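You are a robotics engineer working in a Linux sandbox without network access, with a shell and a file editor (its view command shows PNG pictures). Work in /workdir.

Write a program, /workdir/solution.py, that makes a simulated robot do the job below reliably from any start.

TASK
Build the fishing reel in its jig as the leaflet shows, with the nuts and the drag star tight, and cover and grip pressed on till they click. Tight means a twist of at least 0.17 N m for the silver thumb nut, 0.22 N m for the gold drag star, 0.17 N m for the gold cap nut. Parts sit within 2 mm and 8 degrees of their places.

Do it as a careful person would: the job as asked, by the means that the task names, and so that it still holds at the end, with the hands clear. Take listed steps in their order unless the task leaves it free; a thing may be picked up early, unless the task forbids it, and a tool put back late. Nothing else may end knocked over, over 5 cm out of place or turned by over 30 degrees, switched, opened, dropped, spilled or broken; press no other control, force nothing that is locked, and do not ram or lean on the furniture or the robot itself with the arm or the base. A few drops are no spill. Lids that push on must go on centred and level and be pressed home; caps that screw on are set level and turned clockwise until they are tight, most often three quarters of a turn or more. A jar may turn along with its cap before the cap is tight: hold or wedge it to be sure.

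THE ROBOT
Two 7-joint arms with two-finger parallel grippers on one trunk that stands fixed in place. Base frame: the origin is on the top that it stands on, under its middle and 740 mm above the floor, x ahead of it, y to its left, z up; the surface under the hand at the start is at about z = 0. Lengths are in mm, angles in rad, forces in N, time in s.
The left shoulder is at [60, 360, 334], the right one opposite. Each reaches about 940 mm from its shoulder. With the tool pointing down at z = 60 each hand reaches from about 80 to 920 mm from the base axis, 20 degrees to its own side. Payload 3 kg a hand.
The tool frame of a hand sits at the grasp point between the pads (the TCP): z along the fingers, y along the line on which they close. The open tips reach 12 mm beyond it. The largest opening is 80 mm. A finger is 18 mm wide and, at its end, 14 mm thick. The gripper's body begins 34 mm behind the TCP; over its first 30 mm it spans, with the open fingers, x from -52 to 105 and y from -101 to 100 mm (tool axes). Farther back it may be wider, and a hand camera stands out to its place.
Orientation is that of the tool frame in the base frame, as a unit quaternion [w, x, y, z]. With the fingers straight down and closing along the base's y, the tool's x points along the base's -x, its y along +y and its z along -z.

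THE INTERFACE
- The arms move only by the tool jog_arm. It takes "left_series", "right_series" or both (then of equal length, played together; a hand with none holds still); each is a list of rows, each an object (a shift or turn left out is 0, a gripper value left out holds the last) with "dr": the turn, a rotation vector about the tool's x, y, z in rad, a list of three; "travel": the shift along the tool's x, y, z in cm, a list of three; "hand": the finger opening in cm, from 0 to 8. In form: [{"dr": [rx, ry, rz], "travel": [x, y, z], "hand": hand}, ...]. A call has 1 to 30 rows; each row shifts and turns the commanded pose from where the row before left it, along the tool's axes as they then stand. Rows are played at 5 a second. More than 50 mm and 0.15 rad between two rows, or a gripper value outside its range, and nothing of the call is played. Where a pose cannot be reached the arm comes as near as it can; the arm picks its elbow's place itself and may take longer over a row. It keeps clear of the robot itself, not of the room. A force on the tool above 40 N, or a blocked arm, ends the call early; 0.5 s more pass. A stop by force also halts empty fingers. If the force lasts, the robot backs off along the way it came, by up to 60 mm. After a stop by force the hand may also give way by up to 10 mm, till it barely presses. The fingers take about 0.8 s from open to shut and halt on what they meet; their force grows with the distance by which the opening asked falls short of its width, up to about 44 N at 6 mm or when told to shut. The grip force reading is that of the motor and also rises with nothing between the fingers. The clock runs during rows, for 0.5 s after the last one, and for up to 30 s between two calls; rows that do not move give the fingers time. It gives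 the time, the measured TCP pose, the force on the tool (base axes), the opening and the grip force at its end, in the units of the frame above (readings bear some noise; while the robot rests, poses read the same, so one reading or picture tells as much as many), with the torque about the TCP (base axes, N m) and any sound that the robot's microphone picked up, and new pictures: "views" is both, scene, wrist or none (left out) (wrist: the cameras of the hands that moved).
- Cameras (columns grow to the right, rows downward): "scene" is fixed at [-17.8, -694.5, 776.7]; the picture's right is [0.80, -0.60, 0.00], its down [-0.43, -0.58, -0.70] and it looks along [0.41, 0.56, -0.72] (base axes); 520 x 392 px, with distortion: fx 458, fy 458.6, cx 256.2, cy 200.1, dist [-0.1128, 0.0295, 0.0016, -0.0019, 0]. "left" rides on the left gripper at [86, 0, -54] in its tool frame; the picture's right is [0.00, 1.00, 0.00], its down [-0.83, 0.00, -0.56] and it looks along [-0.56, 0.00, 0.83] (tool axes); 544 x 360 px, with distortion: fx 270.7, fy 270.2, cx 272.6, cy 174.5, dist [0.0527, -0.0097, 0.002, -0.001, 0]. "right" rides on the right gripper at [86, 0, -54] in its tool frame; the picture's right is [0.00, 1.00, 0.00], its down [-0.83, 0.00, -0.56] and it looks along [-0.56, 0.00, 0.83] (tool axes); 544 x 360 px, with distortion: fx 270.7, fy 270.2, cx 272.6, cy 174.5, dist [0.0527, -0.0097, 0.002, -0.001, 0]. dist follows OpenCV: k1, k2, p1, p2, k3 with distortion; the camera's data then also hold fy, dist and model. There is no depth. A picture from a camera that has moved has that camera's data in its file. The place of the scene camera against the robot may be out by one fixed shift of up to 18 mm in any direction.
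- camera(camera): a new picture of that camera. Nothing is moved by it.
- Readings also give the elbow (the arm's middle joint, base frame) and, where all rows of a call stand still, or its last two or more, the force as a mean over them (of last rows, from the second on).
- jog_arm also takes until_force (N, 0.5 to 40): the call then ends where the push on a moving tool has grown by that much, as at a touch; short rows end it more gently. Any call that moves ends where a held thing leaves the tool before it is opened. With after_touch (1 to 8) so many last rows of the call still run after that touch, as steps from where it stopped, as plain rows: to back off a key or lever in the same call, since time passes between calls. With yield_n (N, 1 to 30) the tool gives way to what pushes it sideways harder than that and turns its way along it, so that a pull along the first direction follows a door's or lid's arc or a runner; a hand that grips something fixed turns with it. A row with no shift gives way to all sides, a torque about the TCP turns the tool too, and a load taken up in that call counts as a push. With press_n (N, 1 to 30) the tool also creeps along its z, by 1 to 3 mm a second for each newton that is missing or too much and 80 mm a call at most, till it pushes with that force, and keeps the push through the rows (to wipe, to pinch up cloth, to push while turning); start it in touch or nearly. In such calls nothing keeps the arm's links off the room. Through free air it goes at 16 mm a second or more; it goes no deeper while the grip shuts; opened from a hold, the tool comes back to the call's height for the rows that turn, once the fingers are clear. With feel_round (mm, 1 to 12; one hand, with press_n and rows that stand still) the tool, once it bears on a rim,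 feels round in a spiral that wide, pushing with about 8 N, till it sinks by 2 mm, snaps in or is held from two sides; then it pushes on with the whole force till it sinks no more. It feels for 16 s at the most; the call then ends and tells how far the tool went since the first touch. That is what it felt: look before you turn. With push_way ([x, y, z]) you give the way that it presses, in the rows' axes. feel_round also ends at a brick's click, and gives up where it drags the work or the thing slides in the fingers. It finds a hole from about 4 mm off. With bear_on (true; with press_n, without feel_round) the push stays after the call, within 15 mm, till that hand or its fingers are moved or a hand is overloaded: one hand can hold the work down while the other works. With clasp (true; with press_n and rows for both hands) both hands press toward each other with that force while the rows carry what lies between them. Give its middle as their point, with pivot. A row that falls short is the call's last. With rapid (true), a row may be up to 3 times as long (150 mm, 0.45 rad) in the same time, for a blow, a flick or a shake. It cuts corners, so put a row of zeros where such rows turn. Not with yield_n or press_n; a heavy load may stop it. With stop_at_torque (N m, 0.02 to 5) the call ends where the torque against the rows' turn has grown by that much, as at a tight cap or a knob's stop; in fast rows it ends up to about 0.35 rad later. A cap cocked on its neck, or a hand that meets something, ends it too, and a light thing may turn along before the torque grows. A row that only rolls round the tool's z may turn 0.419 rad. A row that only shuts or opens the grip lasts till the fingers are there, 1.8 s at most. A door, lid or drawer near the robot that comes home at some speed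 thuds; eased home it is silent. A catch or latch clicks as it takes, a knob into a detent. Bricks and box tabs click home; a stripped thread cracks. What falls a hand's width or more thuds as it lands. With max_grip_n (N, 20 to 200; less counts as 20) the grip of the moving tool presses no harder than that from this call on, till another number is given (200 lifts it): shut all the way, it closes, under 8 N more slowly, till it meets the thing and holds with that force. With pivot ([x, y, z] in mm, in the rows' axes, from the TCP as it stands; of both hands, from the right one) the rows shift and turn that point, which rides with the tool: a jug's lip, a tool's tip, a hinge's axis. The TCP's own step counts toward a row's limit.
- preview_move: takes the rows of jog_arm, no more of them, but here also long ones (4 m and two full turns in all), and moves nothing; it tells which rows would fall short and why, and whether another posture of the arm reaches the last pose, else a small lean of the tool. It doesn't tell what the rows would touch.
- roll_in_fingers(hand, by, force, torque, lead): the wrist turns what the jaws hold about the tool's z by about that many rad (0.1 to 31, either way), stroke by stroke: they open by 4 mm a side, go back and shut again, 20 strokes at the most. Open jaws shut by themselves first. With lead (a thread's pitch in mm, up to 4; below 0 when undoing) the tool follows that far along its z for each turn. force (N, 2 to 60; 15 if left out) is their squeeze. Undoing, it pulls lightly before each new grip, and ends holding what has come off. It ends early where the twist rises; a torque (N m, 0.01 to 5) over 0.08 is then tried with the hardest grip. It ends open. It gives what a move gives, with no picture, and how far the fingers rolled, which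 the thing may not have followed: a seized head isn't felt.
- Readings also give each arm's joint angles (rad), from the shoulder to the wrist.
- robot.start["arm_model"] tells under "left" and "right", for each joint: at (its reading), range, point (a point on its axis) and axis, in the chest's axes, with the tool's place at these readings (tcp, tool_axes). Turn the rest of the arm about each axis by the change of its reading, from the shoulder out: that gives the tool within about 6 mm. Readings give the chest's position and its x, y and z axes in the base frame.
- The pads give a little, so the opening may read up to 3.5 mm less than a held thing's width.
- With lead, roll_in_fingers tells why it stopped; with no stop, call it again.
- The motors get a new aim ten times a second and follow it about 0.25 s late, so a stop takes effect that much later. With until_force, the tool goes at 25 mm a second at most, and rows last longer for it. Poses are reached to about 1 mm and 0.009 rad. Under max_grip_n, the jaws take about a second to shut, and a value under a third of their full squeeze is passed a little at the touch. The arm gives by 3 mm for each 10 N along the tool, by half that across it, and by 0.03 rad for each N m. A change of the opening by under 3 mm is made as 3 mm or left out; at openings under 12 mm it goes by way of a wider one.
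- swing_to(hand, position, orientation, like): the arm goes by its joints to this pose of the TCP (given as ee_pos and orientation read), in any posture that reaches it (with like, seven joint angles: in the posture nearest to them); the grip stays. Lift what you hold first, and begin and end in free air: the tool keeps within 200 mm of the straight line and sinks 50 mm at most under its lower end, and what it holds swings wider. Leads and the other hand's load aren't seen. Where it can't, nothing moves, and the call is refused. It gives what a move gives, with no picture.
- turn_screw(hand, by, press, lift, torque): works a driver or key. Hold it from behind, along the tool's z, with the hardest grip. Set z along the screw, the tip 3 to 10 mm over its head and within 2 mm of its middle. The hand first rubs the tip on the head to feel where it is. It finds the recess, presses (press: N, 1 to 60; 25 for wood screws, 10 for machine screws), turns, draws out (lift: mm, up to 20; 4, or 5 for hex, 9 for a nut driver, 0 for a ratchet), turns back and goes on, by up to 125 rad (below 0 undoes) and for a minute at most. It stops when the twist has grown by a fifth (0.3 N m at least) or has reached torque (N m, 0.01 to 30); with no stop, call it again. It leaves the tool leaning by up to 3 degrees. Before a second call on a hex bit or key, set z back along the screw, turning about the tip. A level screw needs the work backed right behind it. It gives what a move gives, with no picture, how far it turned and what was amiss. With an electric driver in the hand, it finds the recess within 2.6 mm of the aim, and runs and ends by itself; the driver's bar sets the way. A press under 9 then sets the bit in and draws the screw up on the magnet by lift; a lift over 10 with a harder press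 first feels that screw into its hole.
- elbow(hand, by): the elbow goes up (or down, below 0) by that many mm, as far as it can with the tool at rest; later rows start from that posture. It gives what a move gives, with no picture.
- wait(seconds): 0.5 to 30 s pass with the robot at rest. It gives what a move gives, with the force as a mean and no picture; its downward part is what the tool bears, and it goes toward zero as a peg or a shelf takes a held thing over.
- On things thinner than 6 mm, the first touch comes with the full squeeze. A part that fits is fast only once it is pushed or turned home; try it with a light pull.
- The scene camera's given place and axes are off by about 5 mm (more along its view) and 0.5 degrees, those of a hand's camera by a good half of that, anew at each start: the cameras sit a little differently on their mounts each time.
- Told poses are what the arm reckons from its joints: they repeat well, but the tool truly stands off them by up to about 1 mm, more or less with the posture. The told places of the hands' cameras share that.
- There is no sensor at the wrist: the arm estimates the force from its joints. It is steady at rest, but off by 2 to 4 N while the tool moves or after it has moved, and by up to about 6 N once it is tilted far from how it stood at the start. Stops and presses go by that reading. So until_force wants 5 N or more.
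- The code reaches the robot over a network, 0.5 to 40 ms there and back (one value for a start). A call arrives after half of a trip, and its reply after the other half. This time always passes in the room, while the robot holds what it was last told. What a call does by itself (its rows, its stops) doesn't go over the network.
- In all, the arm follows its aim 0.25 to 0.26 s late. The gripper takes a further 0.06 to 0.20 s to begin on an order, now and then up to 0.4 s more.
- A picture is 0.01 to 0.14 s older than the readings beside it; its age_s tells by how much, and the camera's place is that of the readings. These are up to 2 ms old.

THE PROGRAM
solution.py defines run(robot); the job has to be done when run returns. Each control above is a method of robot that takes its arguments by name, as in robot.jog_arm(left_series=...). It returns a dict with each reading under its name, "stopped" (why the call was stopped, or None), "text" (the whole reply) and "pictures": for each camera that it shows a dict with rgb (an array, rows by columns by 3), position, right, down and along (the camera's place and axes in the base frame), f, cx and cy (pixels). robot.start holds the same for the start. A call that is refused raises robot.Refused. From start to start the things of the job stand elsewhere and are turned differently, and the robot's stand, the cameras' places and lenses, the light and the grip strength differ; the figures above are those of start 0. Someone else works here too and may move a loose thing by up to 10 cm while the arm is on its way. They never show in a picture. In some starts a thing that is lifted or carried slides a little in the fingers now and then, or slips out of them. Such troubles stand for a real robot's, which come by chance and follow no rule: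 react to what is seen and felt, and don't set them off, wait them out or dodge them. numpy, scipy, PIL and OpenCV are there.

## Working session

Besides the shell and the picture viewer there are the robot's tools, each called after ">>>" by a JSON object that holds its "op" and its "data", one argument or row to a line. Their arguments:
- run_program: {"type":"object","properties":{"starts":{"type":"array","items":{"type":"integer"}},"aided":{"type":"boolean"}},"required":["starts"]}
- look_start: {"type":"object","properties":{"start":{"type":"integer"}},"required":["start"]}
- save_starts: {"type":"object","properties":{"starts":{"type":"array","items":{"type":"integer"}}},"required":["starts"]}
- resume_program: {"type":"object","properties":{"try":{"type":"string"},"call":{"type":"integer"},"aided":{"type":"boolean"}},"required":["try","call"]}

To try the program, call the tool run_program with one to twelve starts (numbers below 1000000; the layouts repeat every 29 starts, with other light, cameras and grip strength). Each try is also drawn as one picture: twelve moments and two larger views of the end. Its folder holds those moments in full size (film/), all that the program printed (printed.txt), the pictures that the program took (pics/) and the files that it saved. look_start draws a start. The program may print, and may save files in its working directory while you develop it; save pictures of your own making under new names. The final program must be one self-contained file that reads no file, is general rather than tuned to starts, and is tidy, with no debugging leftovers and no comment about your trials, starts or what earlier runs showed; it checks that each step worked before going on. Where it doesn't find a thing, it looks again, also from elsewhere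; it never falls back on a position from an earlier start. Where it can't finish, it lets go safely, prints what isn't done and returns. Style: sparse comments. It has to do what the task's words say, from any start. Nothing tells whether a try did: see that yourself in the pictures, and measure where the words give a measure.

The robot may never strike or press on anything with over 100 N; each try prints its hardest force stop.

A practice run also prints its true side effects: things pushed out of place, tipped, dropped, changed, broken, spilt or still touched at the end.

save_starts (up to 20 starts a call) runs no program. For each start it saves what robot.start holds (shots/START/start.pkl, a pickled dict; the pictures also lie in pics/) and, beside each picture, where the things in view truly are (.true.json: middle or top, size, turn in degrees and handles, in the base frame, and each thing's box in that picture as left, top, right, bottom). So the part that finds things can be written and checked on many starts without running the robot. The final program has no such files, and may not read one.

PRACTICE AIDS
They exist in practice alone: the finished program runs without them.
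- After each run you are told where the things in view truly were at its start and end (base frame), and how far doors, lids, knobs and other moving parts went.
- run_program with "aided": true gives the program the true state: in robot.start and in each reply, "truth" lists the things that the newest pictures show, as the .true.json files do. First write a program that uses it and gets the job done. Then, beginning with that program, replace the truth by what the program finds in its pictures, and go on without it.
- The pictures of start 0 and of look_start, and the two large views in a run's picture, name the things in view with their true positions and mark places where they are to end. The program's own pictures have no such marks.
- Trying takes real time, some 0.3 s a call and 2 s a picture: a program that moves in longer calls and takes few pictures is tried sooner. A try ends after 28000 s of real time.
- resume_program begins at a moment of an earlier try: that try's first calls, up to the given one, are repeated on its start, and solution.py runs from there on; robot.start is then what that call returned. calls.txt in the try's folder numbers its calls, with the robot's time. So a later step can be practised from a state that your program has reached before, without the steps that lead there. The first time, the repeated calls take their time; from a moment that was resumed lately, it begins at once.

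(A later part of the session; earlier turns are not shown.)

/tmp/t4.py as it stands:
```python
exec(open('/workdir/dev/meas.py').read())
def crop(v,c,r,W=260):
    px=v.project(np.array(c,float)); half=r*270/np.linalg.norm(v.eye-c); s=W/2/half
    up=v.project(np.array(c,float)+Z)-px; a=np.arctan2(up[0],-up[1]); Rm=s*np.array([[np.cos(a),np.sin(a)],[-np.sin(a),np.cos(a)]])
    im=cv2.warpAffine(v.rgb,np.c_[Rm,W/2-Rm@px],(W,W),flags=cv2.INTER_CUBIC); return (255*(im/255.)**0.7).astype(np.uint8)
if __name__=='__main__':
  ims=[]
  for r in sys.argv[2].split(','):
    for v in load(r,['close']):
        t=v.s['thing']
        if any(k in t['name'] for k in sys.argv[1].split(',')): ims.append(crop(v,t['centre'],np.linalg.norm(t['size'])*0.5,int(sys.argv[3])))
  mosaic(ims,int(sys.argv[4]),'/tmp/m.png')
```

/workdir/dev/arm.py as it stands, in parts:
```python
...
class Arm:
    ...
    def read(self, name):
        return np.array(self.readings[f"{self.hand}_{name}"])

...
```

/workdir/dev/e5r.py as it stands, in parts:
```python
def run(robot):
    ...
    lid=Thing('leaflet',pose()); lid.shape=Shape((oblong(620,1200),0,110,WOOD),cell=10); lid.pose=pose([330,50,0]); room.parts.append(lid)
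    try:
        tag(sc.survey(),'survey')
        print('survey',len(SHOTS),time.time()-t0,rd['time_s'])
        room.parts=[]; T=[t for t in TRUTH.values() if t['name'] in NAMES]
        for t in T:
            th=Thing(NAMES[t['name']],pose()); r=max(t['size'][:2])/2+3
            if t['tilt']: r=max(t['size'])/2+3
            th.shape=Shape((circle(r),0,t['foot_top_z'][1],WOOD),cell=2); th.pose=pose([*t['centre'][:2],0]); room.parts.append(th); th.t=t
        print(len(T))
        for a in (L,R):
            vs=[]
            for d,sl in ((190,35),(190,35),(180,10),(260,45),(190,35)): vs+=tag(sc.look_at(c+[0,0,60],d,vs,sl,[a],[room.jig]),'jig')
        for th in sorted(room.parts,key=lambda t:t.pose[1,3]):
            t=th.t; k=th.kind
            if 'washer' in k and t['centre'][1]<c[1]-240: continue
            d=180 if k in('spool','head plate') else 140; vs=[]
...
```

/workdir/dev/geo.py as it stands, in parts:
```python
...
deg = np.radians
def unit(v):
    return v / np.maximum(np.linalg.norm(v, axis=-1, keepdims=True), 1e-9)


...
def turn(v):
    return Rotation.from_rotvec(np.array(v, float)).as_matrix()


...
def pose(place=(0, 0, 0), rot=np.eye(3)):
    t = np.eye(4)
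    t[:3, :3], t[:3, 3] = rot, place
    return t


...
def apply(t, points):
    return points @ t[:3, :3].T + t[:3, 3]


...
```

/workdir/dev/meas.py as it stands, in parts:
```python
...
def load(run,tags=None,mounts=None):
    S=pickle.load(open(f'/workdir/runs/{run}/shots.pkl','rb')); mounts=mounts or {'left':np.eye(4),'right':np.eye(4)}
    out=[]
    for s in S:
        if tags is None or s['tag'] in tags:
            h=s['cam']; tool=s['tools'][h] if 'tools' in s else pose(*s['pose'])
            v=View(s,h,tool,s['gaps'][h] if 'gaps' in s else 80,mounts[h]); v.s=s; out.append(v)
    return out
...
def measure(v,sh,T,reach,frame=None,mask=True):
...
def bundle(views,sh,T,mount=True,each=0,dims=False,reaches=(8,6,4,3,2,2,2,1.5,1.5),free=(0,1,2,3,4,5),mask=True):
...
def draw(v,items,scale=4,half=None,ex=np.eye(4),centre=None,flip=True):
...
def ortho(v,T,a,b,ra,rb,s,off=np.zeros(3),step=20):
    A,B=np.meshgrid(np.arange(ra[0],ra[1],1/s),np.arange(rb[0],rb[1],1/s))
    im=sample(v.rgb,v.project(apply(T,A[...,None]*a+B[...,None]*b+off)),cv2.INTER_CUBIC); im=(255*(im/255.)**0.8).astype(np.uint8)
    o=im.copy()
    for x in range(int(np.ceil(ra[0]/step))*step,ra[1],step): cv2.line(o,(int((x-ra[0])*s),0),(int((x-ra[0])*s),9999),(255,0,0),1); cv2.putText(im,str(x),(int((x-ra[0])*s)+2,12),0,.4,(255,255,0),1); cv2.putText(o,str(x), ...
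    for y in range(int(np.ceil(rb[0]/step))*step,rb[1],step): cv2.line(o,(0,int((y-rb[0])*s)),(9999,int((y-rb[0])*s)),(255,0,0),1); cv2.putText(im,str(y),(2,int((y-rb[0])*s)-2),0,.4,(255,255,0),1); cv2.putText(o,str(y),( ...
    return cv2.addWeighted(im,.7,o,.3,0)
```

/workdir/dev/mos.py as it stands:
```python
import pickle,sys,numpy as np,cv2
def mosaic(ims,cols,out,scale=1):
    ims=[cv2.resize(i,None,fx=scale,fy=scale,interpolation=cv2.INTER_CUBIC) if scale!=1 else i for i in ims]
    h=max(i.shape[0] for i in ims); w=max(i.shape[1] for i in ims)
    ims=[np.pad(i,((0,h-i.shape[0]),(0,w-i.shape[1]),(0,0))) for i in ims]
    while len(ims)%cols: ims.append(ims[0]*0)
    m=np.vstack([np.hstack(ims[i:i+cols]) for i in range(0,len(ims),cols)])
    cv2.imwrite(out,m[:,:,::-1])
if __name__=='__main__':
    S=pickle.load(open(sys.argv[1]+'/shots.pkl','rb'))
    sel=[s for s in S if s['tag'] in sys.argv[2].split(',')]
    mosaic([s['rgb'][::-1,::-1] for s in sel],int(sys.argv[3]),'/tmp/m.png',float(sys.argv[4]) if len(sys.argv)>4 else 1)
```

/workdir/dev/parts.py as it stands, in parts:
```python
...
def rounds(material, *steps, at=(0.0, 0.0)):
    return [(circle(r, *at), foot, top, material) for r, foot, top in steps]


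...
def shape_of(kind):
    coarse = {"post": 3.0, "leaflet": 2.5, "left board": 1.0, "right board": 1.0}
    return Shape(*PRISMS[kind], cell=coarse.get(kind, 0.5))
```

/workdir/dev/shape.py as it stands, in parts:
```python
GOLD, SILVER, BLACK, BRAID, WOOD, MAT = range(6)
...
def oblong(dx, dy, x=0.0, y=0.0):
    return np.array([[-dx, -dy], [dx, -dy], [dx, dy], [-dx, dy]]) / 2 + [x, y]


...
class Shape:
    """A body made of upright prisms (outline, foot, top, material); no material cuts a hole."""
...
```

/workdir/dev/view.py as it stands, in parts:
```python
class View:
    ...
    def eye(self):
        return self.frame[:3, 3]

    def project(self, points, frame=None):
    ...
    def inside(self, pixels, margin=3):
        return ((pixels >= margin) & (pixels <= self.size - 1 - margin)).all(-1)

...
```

View /tmp/m.png

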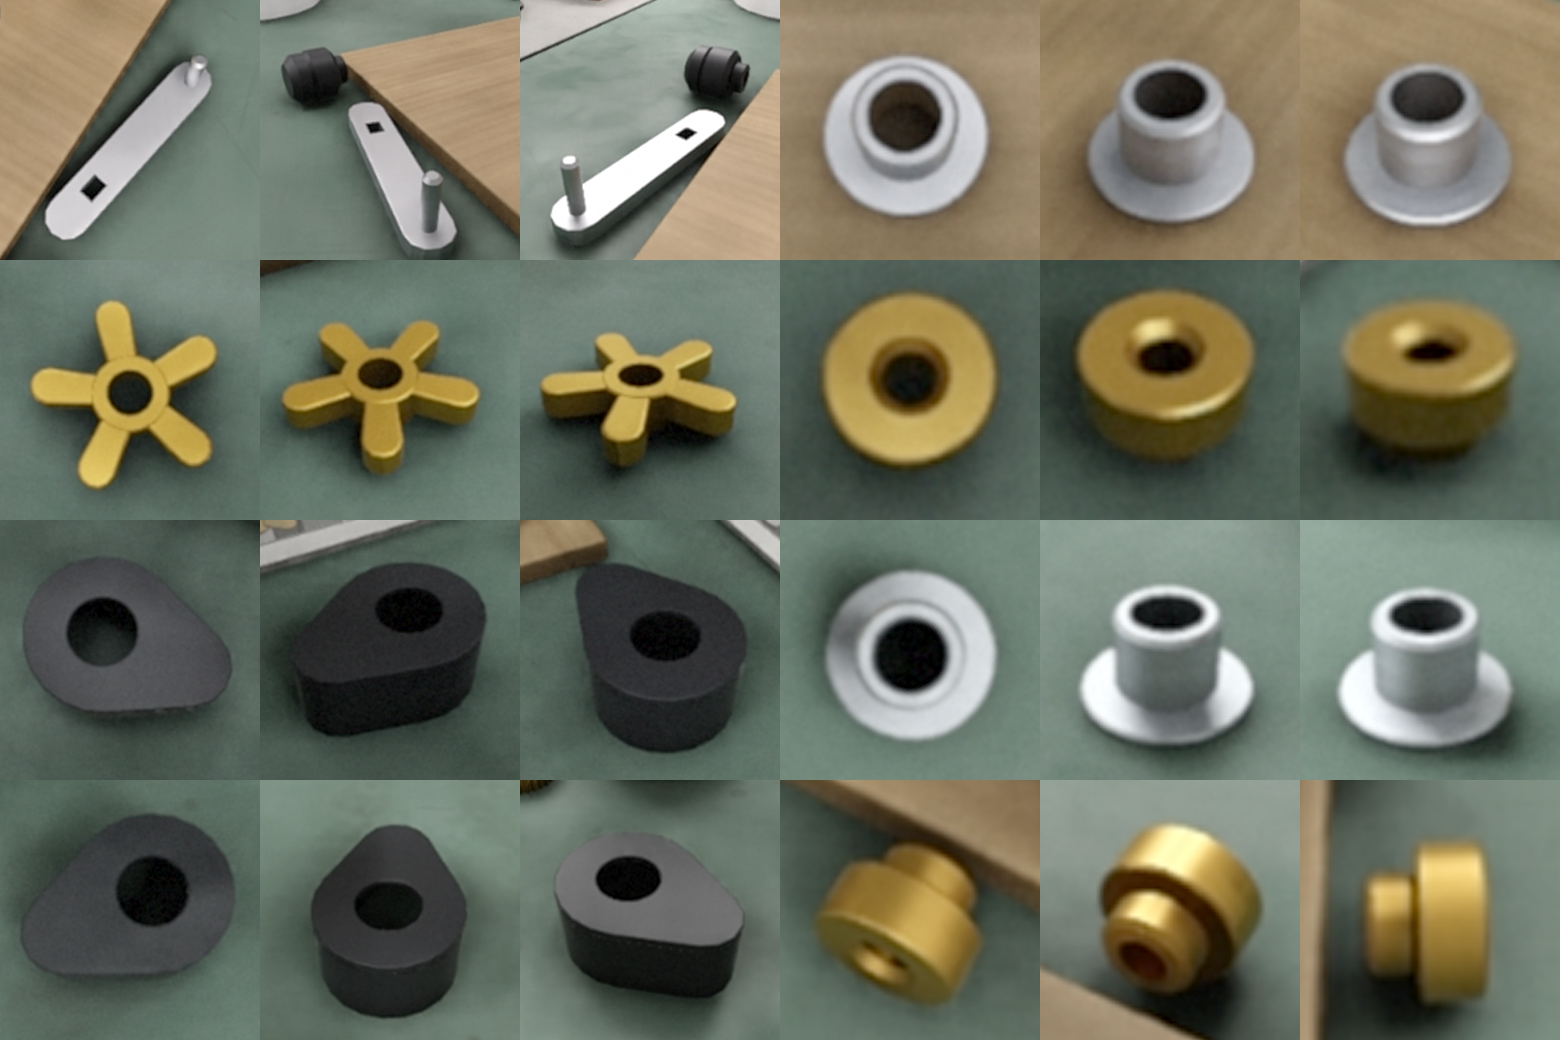

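```bash
cd /workdir; cat > dev/dims.py <<'EOF'
exec(open('/workdir/dev/meas.py').read()); exec(open('/workdir/dev/parts.py').read())
NAMES=eval(open('/workdir/dev/devlib.py').read().split('\n')[1][6:])
import os,io,contextlib
def calibrated(run):
    f=f'/workdir/runs/{run}/cal.pkl'
    if not os.path.exists(f):
        M={'left':np.eye(4),'right':np.eye(4)}; vs=load(run,['jig'],M)
        c=eval(open(f'/workdir/runs/{run}/printed.txt').read().split('\n')[0].replace('.',',').replace(' ',''))
        T,ex=bundle(vs,shape_of('jig'),pose(c),each=0.3,free=(0,1,5),reaches=(12,10,8,6,4,3,2,2,2,1.5,1.5)); pickle.dump((M,T),open(f,'wb'))
    return pickle.load(open(f,'rb'))
def groups(run,kind):
    M,T=calibrated(run); G={}
    for v in load(run,['close'],M):
        t=v.s['thing']
        if NAMES[t['name']]==kind: G.setdefault(tuple(t['centre']),(t,[]))[1].append(v)
    return list(G.values())
def quality(vs,sh,T,reach=3):
    s=[]
    for v in vs:
        i,px,n,off,st=measure(v,sh,T,reach); s.append(np.mean(st/(st+.1)*np.exp(-(off/(reach/2))**2)))
    return np.mean(s)
def start(t,vs,sh,rot=np.eye(3)):
    c=[]
    for a in range(0,360,6):
        R=turn(Z*deg(a))@rot; c.append(pose(np.array(t['centre'])-R@sh.middle,R))
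    return max(c,key=lambda T:quality(vs,sh,T))
def dims(kind,runs,prisms=None,rot=np.eye(3),free=(0,1,5),out='/tmp/m.png',W=300,tilt=0):
    sh=Shape(*prisms) if prisms else shape_of(kind); ims=[]
    for r in runs:
        for t,vs in groups(r,kind):
            if t['tilt']!=tilt: continue
            print(kind,r,t['centre'],t['size'],t['yaw'],t['foot_top_z']); T=start(t,vs,sh,rot)
            if not tilt: T[2,3]=t['foot_top_z'][0]
            with contextlib.redirect_stdout(io.StringIO()): T,ex=bundle(vs,sh,T,mount=False,each=0.2,free=free,reaches=(5,4,3,3,2))
            ims+=[draw(v,[(sh,T)],W,ex=e) for v,e in zip(vs,ex)]
            bundle(vs,sh,T,mount=False,each=0.2,free=free,dims=True,reaches=(3,3,2,2,2,1.5,1.5))
    return ims
EOF
cat > /tmp/t5.py <<'EOF'
exec(open('/workdir/dev/dims.py').read())
R=['010_start14','010_start8']; ims=[]
for k in ('bush','sleeve','star','cover','crank'): ims+=dims(k,R,W=260)
mosaic(ims,6,'/tmp/m.png')
EOF
python3 /tmp/t5.py | sed 's/   (d .*//'
```

```text
res 0.326 T [284.7  100.06   0.  ] [ 0.    0.   -0.08]
left mount [-1.15 -0.41 -0.15] [-0.03  0.29 -0.06]
right mount [-0.58  4.62 -5.6 ] [-0.18  0.26  0.04]
bush 010_start14 [450.0, 37.0, 8.0] [22.0, 22.0, 16.0] 26.0 [0.0, 16.0]
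res 0.445 T [450.31  37.22   0.  ] [ 0.    0.   80.57]
  prism 0: c [-0.09 -0.25] r [7.3  7.26] z 0.28 6.00
  prism 1: c [-0.07  0.54] r [11.29 11.29] z 6.74 15.27
  prism 2: c [ 0.16 -0.29] r [3.84 3.84] z 6.03 15.52
res 0.338 T [285.07  49.87   0.  ] [0.   0.   0.03]
left mount [-0.55  0.64  4.06] [-0.1   0.06 -0.43]
right mount [-0.19  1.08 -6.34] [-0.15 -0.09  0.22]
sleeve 010_start14 [414.0, -181.0, 19.0] [30.0, 30.0, 17.0] 85.0 [10.0, 27.0]
res 0.174 T [ 413.59 -181.38   10.  ] [  0.     0.   167.25]
  prism 0: c [0.05 0.01] r [15.14 15.14] z 1.60 1.88
  prism 1: c [0.04 0.04] r [9.13 9.13] z 3.72 16.50
  prism 2: c [-0.09 -0.05] r [5.83 5.78] z 0.07 17.31
sleeve 010_start8 [214.0, -389.0, 9.0] [30.0, 30.0, 17.0] -13.0 [0.0, 17.0]
res 0.247 T [ 213.9  -389.29    0.  ] [  -0.     -0.   -105.25]
  prism 0: c [-0.03  0.1 ] r [15.17 15.17] z 1.75 2.07
  prism 1: c [ 0.19 -0.16] r [8.71 8.71] z 3.21 17.06
  prism 2: c [-0.17  0.06] r [5.57 5.52] z 0.08 17.10
star 010_start14 [173.0, -101.0, 6.0] [50.0, 52.0, 12.0] -136.0 [0.0, 12.0]
res 0.376 T [174.91 -99.74   0.  ] [  -0.     -0.   -136.39]
  prism 0: c [-0.11 -0.1 ] r [10.6 10.6] z -0.26 11.64
  prism 1: c [15.87  0.12] r [11.46  5.01] z 2.26 10.56
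  prism 2: c [ 5.29 15.64] r [ 6.54 10.78] z 1.39 10.58
  prism 3: c [-12.97   9.43] r [10.1   8.64] z 2.20 10.55
  prism 4: c [-13.03  -9.8 ] r [10.01  8.55] z 2.48 10.82
  prism 5: c [  5.17 -15.27] r [ 6.7  10.94] z 2.34 10.64
  prism 6: c [-0.06 -0.02] r [5.76 5.76] z -0.05 11.51
cover 010_start14 [427.0, 135.0, 13.0] [43.0, 58.0, 25.0] 8.0 [0.0, 25.0]
res 0.321 T [428.32 127.92   0.  ] [ 0.    0.   97.09]
  prism 0: c [7.14 0.25] r [28.64 21.38] z 0.28 24.66
  prism 1: c [ 7.47 -0.39] r [25.53 18.28] z -0.27 22.00
  prism 2: c [-0.11  0.14] r [9.36 9.36] z 0.00 24.88
cover 010_start8 [131.0, 64.0, 13.0] [43.0, 58.0, 25.0] -5.0 [0.0, 25.0]
res 0.252 T [130.84  57.33   0.  ] [ 0.    0.   84.85]
  prism 0: c [ 6.97 -0.03] r [28.67 21.4 ] z 0.44 25.05
  prism 1: c [7.82 0.08] r [25.84 18.59] z 0.03 22.00
  prism 2: c [-0.29 -0.06] r [9.29 9.29] z 0.00 25.32
crank 010_start14 [358.0, -362.0, 15.0] [18.0, 95.0, 30.0] -101.0 [0.0, 30.0]
res 0.213 T [ 335.15 -357.21    0.  ] [  0.    0.  -11.2]
  prism 0: c [23.27  0.  ] r [47.83  9.33] z 0.49 7.41
  prism 1: c [0.07 0.08] r [3.9 3.4] z 0.12 7.89
  prism 2: c [62.16 -0.08] r [2.8 2.8] z 7.87 29.39
```

View /tmp/m.png

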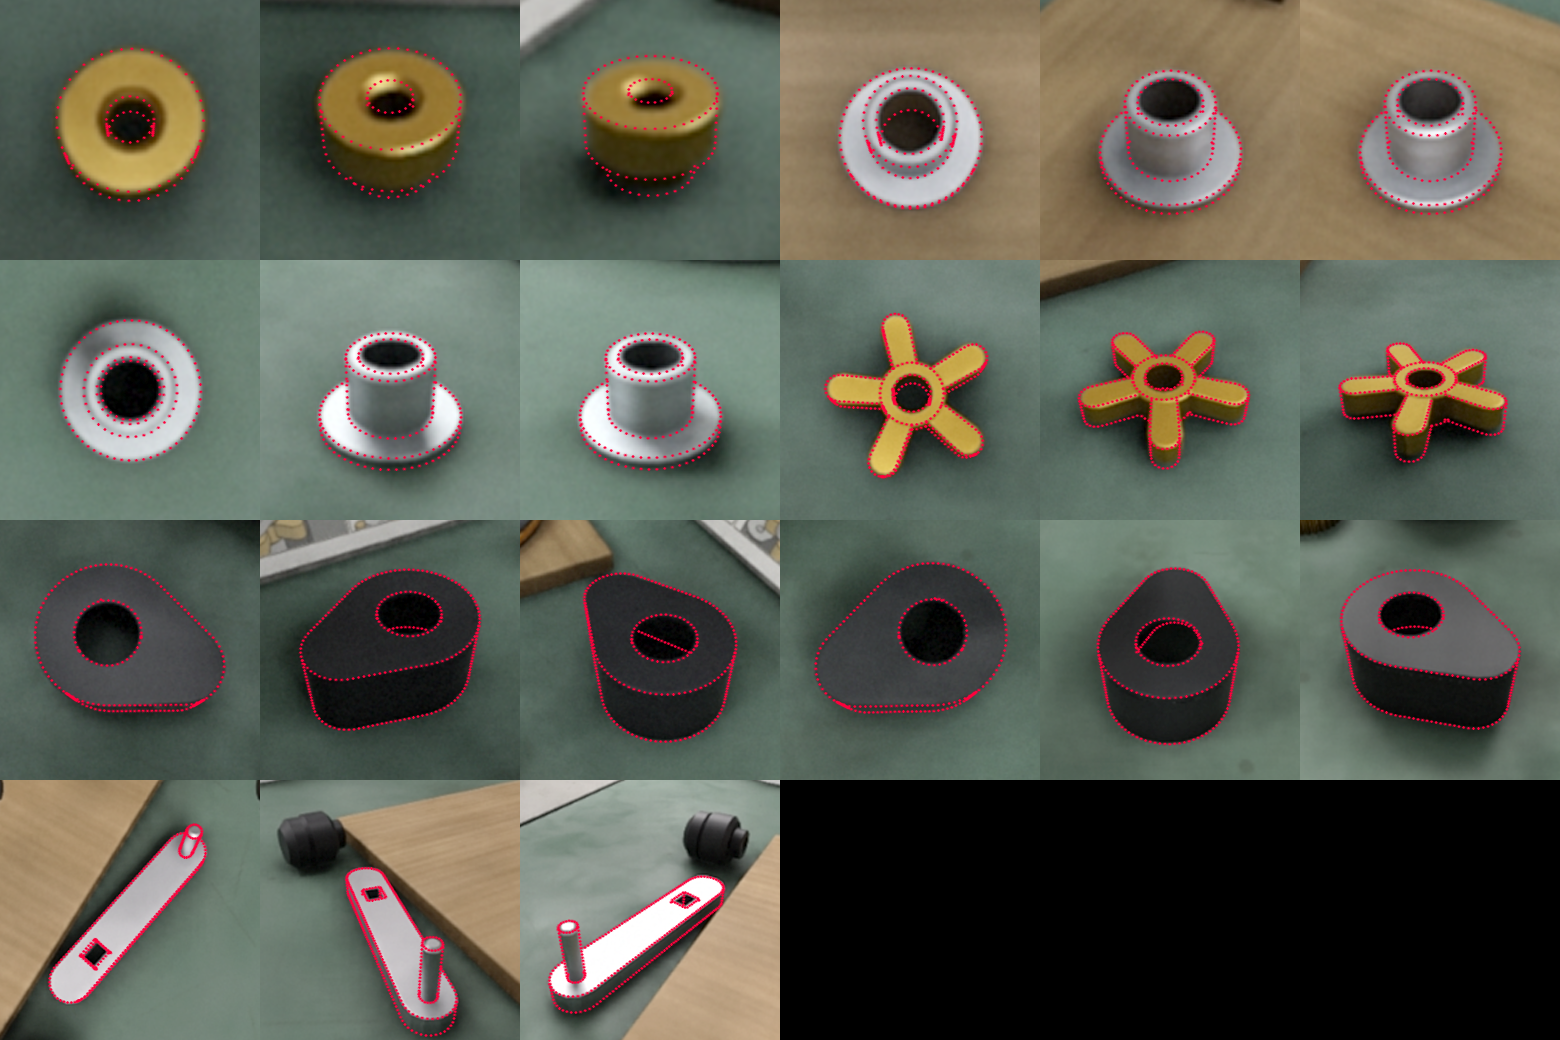

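```bash
cd /workdir; python3 /tmp/t4.py spool,foot,plate,pillar 010_start14,010_start8 320 5
```

```text
(no output)
```

View /tmp/m.png

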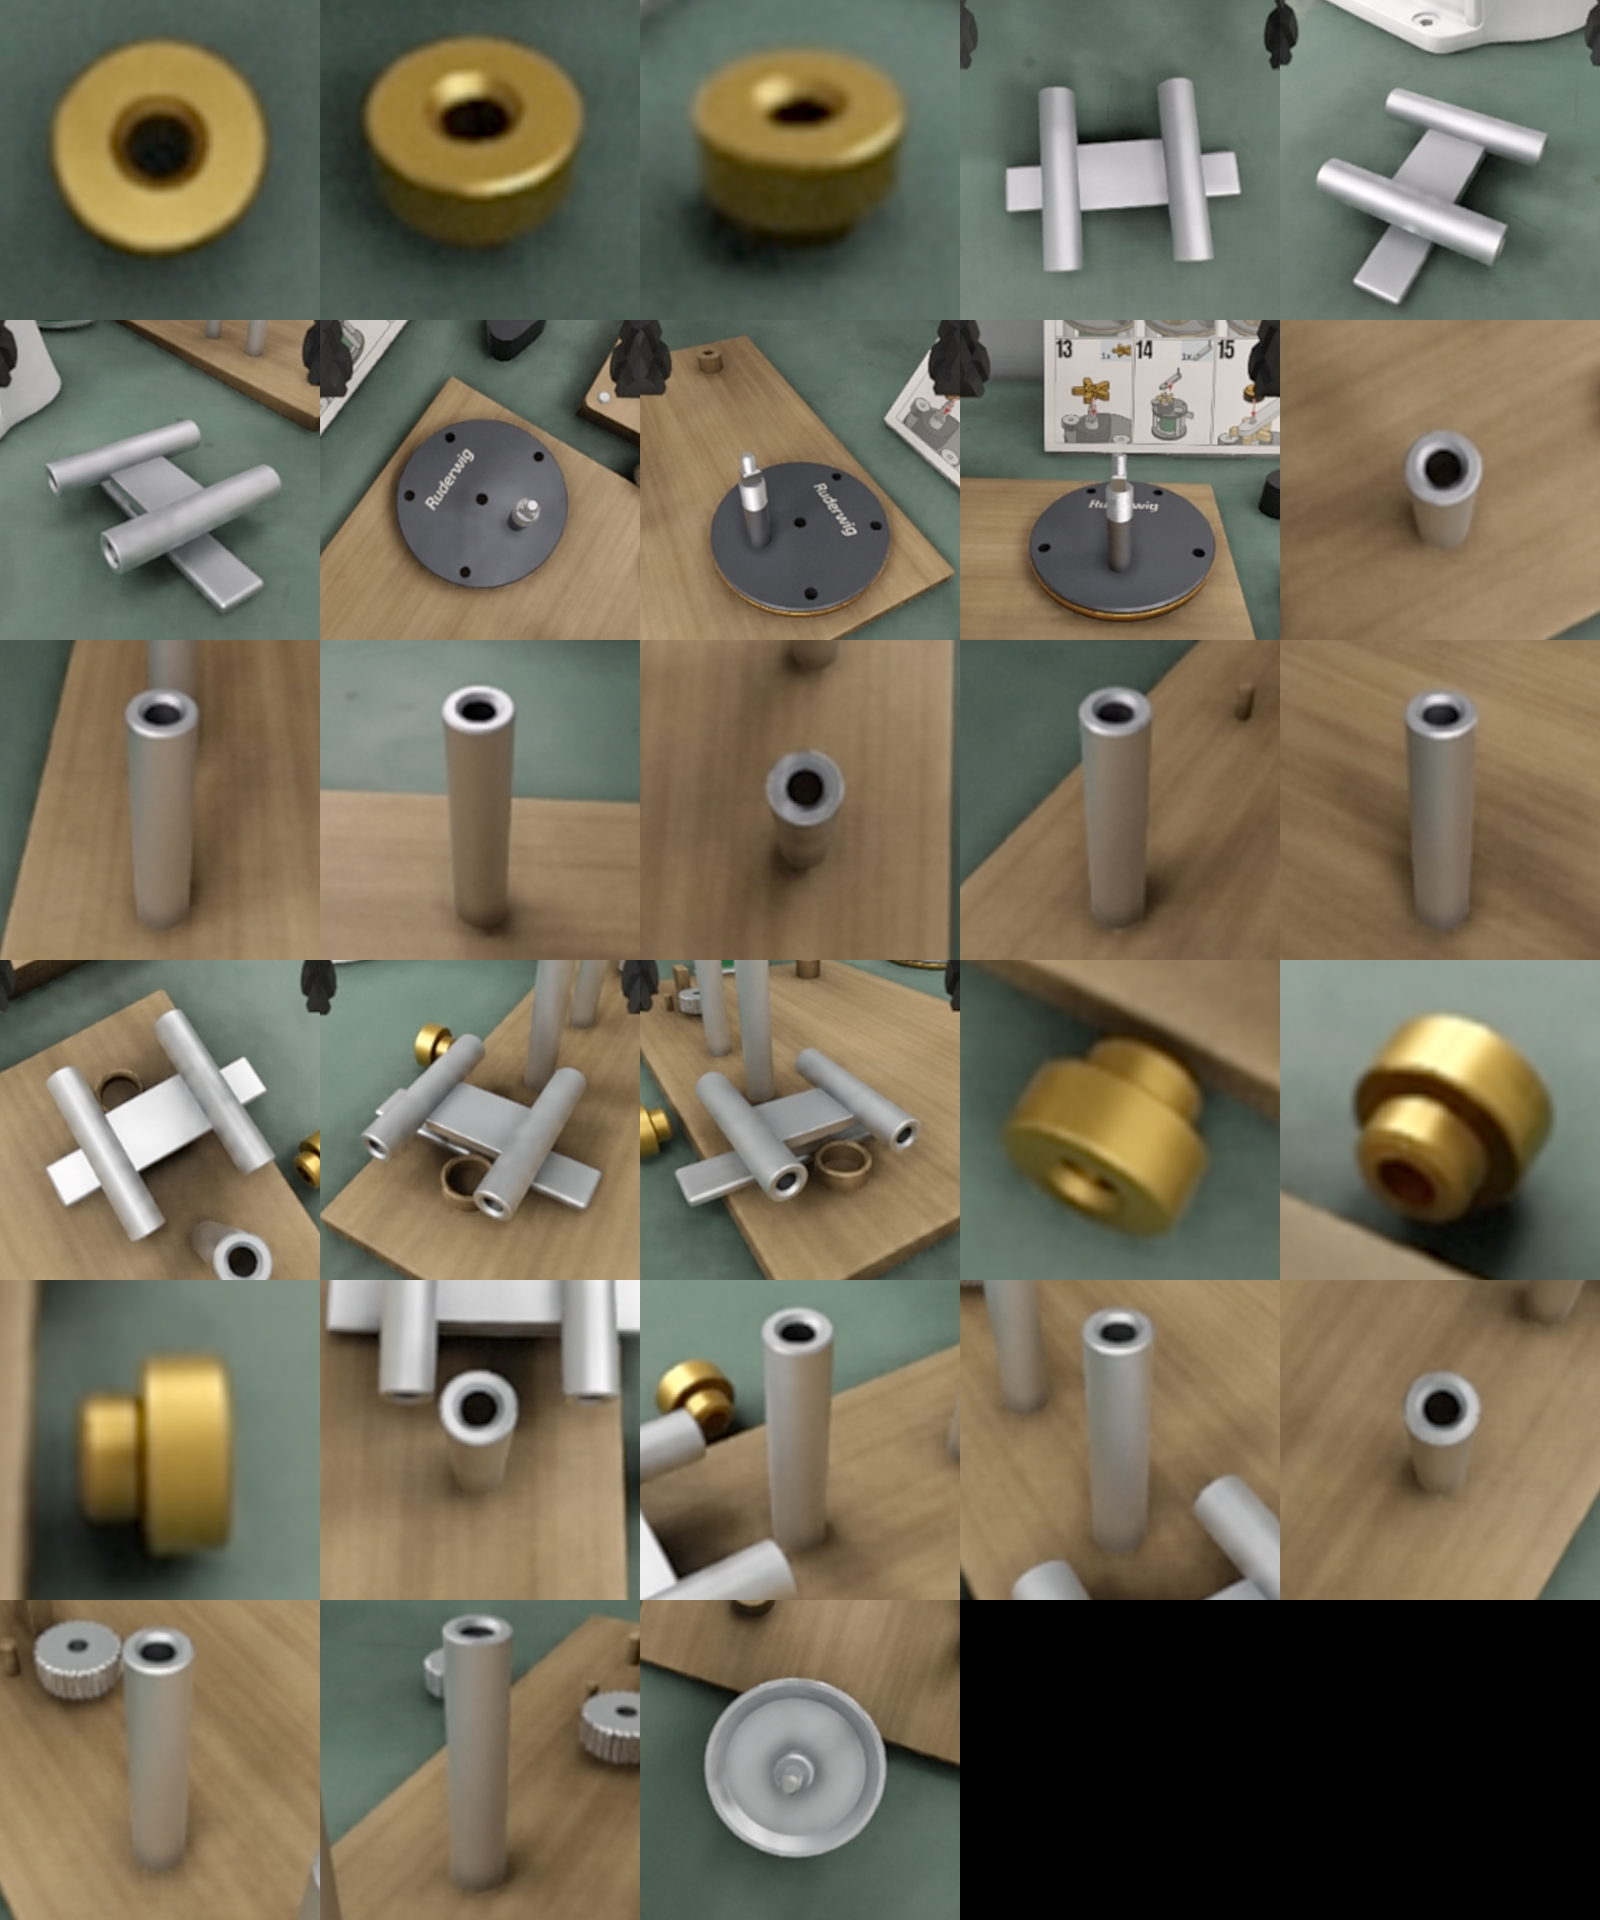

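```bash
cd /workdir; cat > /tmp/t5.py <<'EOF'
exec(open('/workdir/dev/dims.py').read())
R=['010_start14','010_start8']; ims=[]
F=[p for y in (22, -22) for p in rounds(SILVER, (6.5, 0, 64), at=(0, y))]+[(oblong(6, 44), 20, 44, SILVER), (oblong(14, 20, 10), 24, 40, SILVER), (oblong(4, 92, 17.5), 23, 41, SILVER)]+ [p for y in (22, -22) for p in rounds(None, (3.5, 0, 64), at=(0, y))]
ims+=dims('foot',R,F,W=400,rot=turn(Y*np.pi/2),tilt=90,free=(0,1,2,3,4,5))
ims+=dims('head plate',R,W=400)
ims+=dims('nut',R[:1],W=400)
for k in ('pillar','gear','pinion','black washer','steel washer'): dims(k,R,W=260)
mosaic(ims,3,'/tmp/m.png')
EOF
python3 /tmp/t5.py | sed 's/   (d .*//'
```

```text
foot 010_start14 [117.0, 181.0, 13.0] [92.0, 26.0, 64.0] 95.0 [0.0, 26.0]
res 0.276 T [148.12 182.77  19.12] [ 125.05    5.39 -125.41]
  prism 0: c [-0.23 21.86] r [6.67 6.62] z 0.11 63.63
  prism 1: c [  0.14 -22.29] r [6.63 6.59] z 0.13 63.69
  prism 2: c [0.69 0.  ] r [ 0.52 19.52] z 19.79 44.25
  prism 3: c [10.    0.02] r [6.98 9.98] z 23.87 39.87
  prism 4: c [16.86  0.24] r [ 1.43 45.43] z 23.18 40.68
  prism 5: c [ 0.11 22.2 ] r [3.97 3.97] z 0.40 64.13
  prism 6: c [ -0.07 -22.03] r [3.87 3.87] z 0.16 64.11
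foot 010_start8 [278.0, 209.0, 23.0] [92.0, 26.0, 64.0] 0.0 [10.0, 36.0]
res 0.276 T [278.32 177.3   29.77] [-69.61  69.3   69.23]
  prism 0: c [-0.09 22.05] r [6.66 6.61] z 0.18 63.44
  prism 1: c [ -0.08 -21.99] r [6.66 6.61] z 0.18 63.41
  prism 2: c [-0.01  0.  ] r [ 2.39 21.39] z 20.37 44.11
  prism 3: c [10.    0.01] r [6.9 9.9] z 24.10 40.00
  prism 4: c [17.62  0.03] r [ 1.89 45.89] z 22.70 40.27
  prism 5: c [-0.05 22.06] r [3.04 3.04] z 0.68 63.81
  prism 6: c [  0.12 -22.15] r [2.96 2.96] z 0.72 64.02
head plate 010_start14 [381.0, 259.0, 48.0] [104.0, 104.0, 75.0] -92.0 [10.0, 85.0]
res 0.204 T [380.38 258.81  10.  ] [ 0.    0.   -2.46]
  prism 0: c [ 0.11 -0.22] r [52.24 52.24] z -0.03 7.58
  prism 1: c [-24.84  -0.18] r [6.05 6.05] z 8.48 57.15
  prism 2: c [-24.2   -0.01] r [2.96 2.96] z 64.66 74.63
  prism 3: c [-24.44   0.31] r [4.12 3.62] z 57.03 64.96
  prism 4: c [-15.06  41.8 ] r [2.85 2.85] z 0.04 8.74
  prism 5: c [-15.   -41.74] r [2.85 2.85] z 0.08 8.87
  prism 6: c [38.7  22.22] r [2.8 2.8] z 0.03 8.47
  prism 7: c [ 38.65 -22.23] r [2.85 2.85] z 0.10 8.59
  prism 8: c [0.18 0.05] r [3.25 3.25] z -0.02 8.50
pillar 010_start14 [265.0, 302.0, 42.0] [13.0, 13.0, 64.0] -92.0 [10.0, 74.0]
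res 0.247 T [265.12 301.43  10.  ] [  0.     0.   175.71]
  prism 0: c [ 0.02 -0.03] r [6.57 6.52] z 0.36 63.99
  prism 1: c [-0.02  0.03] r [3.01 3.01] z 0.00 63.44
pillar 010_start14 [268.0, 357.0, 42.0] [13.0, 13.0, 64.0] -92.0 [10.0, 74.0]
res 0.204 T [267.24 356.44  10.  ] [ 0.    0.   46.55]
  prism 0: c [-0.   -0.01] r [6.65 6.6 ] z 0.48 63.74
  prism 1: c [0.   0.01] r [3.01 3.01] z 0.00 63.32
pillar 010_start8 [283.0, 255.0, 42.0] [13.0, 13.0, 64.0] -90.0 [10.0, 74.0]
res 0.191 T [282.96 254.74  10.  ] [ 0.    0.   48.72]
  prism 0: c [-0.03  0.  ] r [6.66 6.61] z 0.19 64.09
  prism 1: c [ 0.03 -0.  ] r [2.91 2.91] z 0.00 63.50
pillar 010_start8 [283.0, 310.0, 42.0] [13.0, 13.0, 64.0] -90.0 [10.0, 74.0]
res 0.152 T [282.79 309.6   10.  ] [  -0.     -0.   -141.87]
  prism 0: c [-0.    0.01] r [6.62 6.57] z 0.61 64.10
  prism 1: c [ 0.   -0.01] r [2.93 2.93] z 0.00 63.75
gear 010_start14 [54.0, -234.0, 5.0] [34.0, 34.0, 10.0] 129.0 [0.0, 10.0]
res 0.42 T [  53.83 -233.93    0.  ] [  0.     0.   124.67]
  prism 0: c [ 0.03 -0.36] r [17.54 17.52] z 0.88 10.04
  prism 1: c [-0.03  0.36] r [6.44 6.4 ] z 0.08 9.97
gear 010_start8 [75.0, -37.0, 5.0] [34.0, 34.0, 10.0] -83.0 [0.0, 10.0]
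res 0.434 T [ 75.54 -37.07   0.  ] [  -0.     -0.   -103.42]
  prism 0: c [-0.18 -0.11] r [17.68 17.66] z 1.12 10.11
  prism 1: c [0.18 0.11] r [6.02 5.97] z -0.01 9.71
pinion 010_start14 [410.0, 51.0, 6.0] [14.0, 14.0, 12.0] -148.0 [0.0, 12.0]
res 0.547 T [409.56  51.18   0.  ] [ 0.    0.   36.47]
  prism 0: c [ 0.03 -0.01] r [6.86 6.81] z 0.13 11.94
  prism 1: c [-0.03  0.01] r [3.28 3.28] z 0.09 11.30
pinion 010_start8 [330.0, -342.0, 16.0] [14.0, 14.0, 12.0] -56.0 [10.0, 22.0]
res 0.485 T [ 330.07 -342.76   10.  ] [ 0.    0.   64.69]
  prism 0: c [ 0.04 -0.11] r [6.84 6.79] z -0.02 12.32
  prism 1: c [-0.04  0.11] r [3.21 3.21] z 0.11 11.81
black washer 010_start14 [355.0, -56.0, 19.0] [30.0, 30.0, 3.0] -90.0 [18.0, 21.0]
res 0.143 T [354.73 -56.11  18.  ] [  -0.     -0.   -130.72]
  prism 0: c [-0.09  0.04] r [14.88 14.88] z 0.01 1.94
  prism 1: c [ 0.09 -0.04] r [5.91 5.86] z 1.82 2.99
black washer 010_start8 [358.0, -98.0, 19.0] [30.0, 30.0, 3.0] -89.0 [18.0, 21.0]
res 0.147 T [357.81 -98.56  18.  ] [ 0.   0.  83.1]
  prism 0: c [ 0.08 -0.07] r [14.79 14.79] z 0.45 2.51
  prism 1: c [-0.08  0.07] r [5.85 5.8 ] z 0.37 3.38
steel washer 010_start14 [355.0, -126.0, 20.0] [30.0, 30.0, 3.0] -90.0 [18.0, 21.0]
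res 0.191 T [ 354.68 -126.11   18.  ] [  0.     0.   111.51]
  prism 0: c [ 0.05 -0.13] r [15.33 15.33] z -0.00 2.62
  prism 1: c [-0.05  0.13] r [6.37 6.33] z 1.04 2.69
steel washer 010_start8 [359.0, -168.0, 20.0] [30.0, 30.0, 3.0] -89.0 [18.0, 21.0]
res 0.205 T [ 358.63 -168.47   18.  ] [  0.     0.   117.36]
  prism 0: c [ 0.02 -0.13] r [15.31 15.31] z 0.64 3.39
  prism 1: c [-0.02  0.13] r [6.31 6.26] z 0.54 3.43
```

View /tmp/m.png

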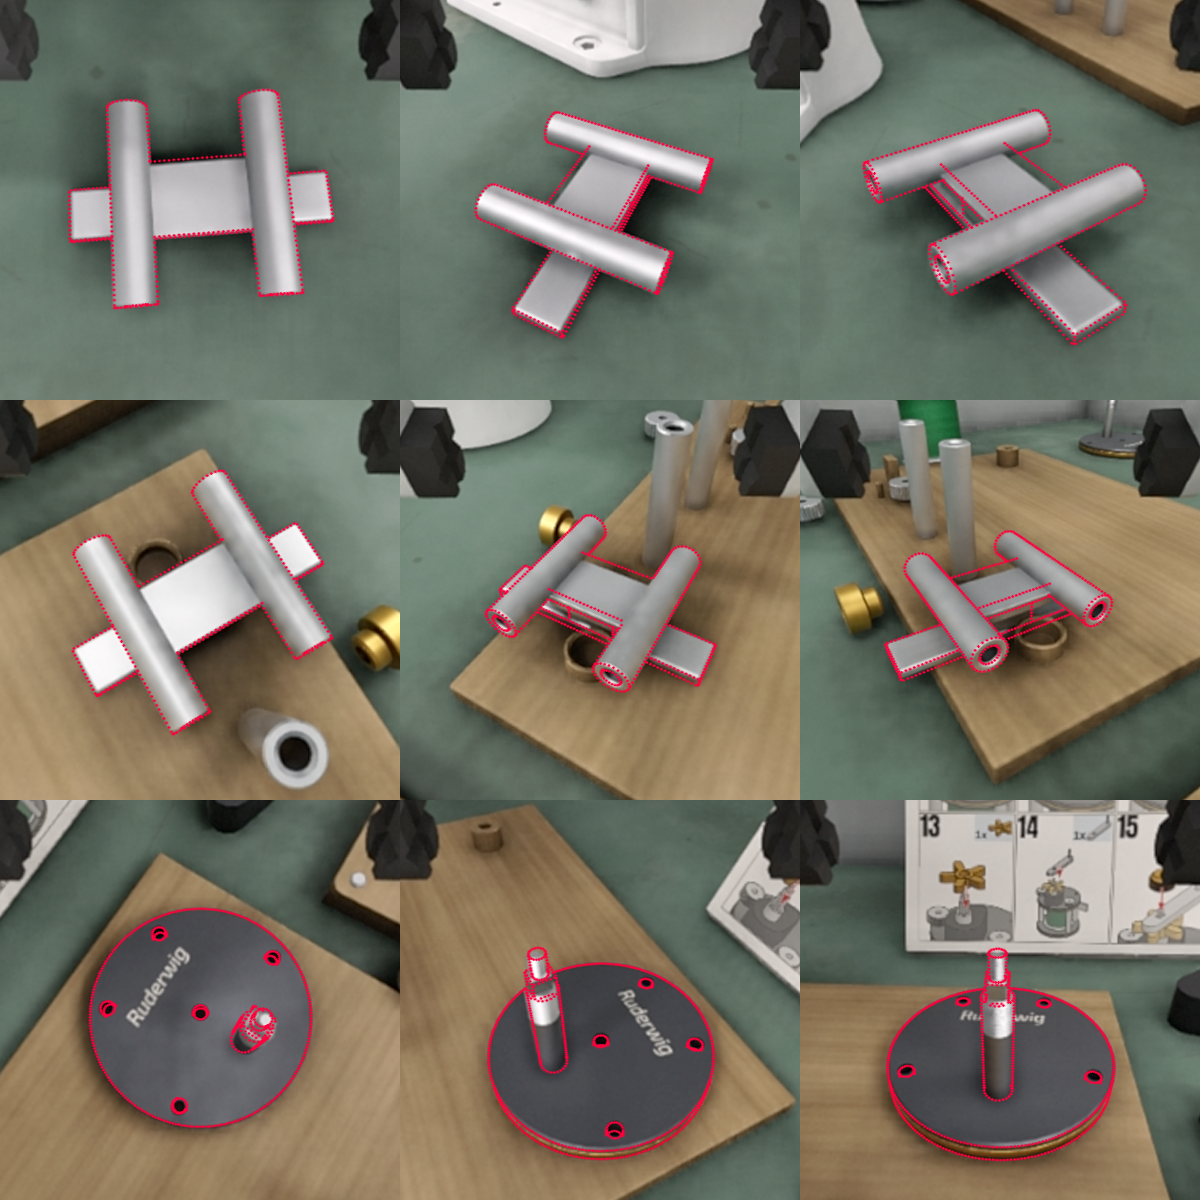

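```bash
cd /workdir; cat > /tmp/t6.py <<'EOF'
exec(open('/workdir/dev/dims.py').read())
ims=[]
def ends(vs,t):
    a=deg(t['yaw']); x=np.array([np.cos(a),np.sin(a),0]); z=np.array([-np.sin(a),np.cos(a),0])
    R=np.c_[-Z,np.cross(z,-Z),z]; sh=shape_of('foot'); T=pose(np.array(t['centre'])-R@sh.middle,R)
    T,ex=bundle(vs,sh,T,mount=False,each=1,reaches=(8,6,5,4,3,3,2))
    for v,e in zip(vs,ex):
        v.mount=v.mount@e
        for h,name in ((0,'bottom'),(64,'top')):
            for y in (22,-22):
                c=apply(T,np.array([0,y,h])); f=unit(v.eye-c)@z*(1 if h else -1)
                if f>0.35:
                    im=ortho(v,T,Y,X,(-9,9),(-9,9),12,np.array([0,y,h]),100); cv2.putText(im,f'{name} {f:.2f} {np.linalg.norm(v.eye-c):.0f}',(2,210),0,.5,(255,255,0),1); ims.append(im)
for r in ('010_start14','010_start8'):
    for t,vs in groups(r,'foot'): ends(vs,t)
vs=load('004_start2',['foot']); ends(vs,[t for t in vs[0].s['truth'] if 'foot' in t['name']][0])
mosaic(ims,6,'/tmp/m.png')
EOF
python3 /tmp/t6.py
```

```text
res 0.469 T [148.27 183.27  19.02] [ 125.29    5.23 -125.09]
res 0.434 T [278.26 177.39  30.21] [-69.77  69.7   69.17]
res 0.458 T [379.94 284.37  29.59] [-109.96   29.89  109.92]
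```

View /tmp/m.png

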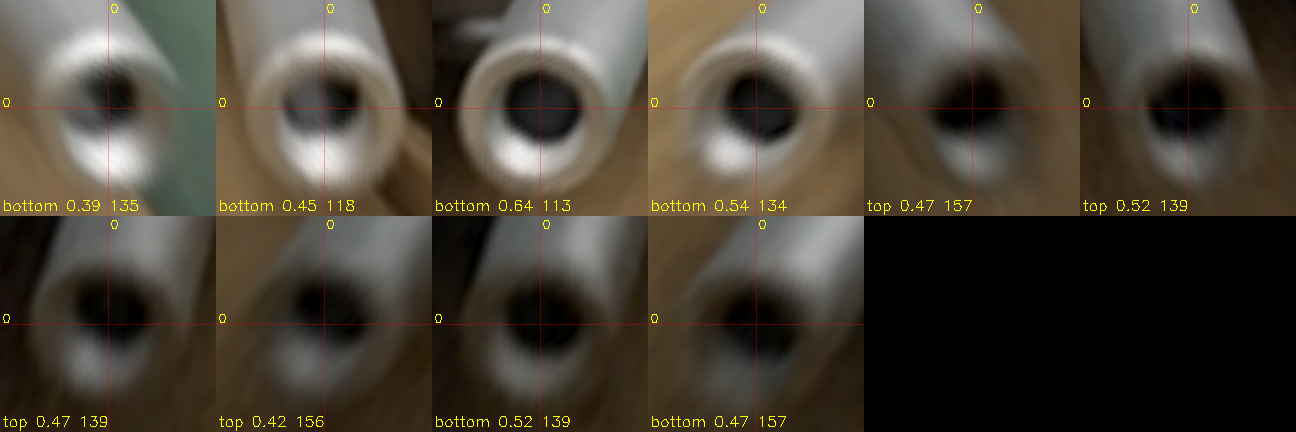

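```bash
cd /workdir; cat > /tmp/t7.py <<'EOF'
exec(open('/workdir/dev/dims.py').read()); exec(open('/tmp/t4.py').read().split("if __name__")[0].split('\n',1)[1])
ims=[]
def side(v,c,r,h,s):
    e=unit((v.eye-c)*[1,1,0]); im=ortho(v,pose(c),np.cross(Z,e),-Z,(-r,r),(-h,6),s,step=10)
    cv2.putText(im,'%.0f'%np.degrees(np.arcsin(unit(v.eye-c-Z*h/2)[2])),(2,im.shape[0]-4),0,.5,(255,255,0),1); return im
M,T=calibrated('010_start14')
for v in load('010_start14',['close','survey','jig'],M):
    c=np.array([184,504,0.]); px=v.project(c+np.array([[0,0,0],[0,0,92]]))
    if v.inside(px,30).all() and np.linalg.norm(v.eye-c)<420 and unit(v.eye-c)[2]<0.8: ims.append(side(v,c,45,110,4))
ims=ims[:3]
for v in load('004_start2',['spool']):
    t=[t for t in v.s['truth'] if 'spool' in t['name'] and 'bush' not in t['name']][0]; ims.append(crop(v,t['centre'],62,464))
for r in ('007_start2','007_start0'):
  for k in ('grip','nut','star','cover'):
    for v in load(r,[k+':side'])[:1]:
        o=v.s['tools']['left' if v.hand=='right' else 'right']; ims.append(crop(v,o[:3,3]+5*o[:3,2],30,360))
mosaic(ims,4,'/tmp/m.png')
EOF
python3 /tmp/t7.py
```

```text
(no output)
```

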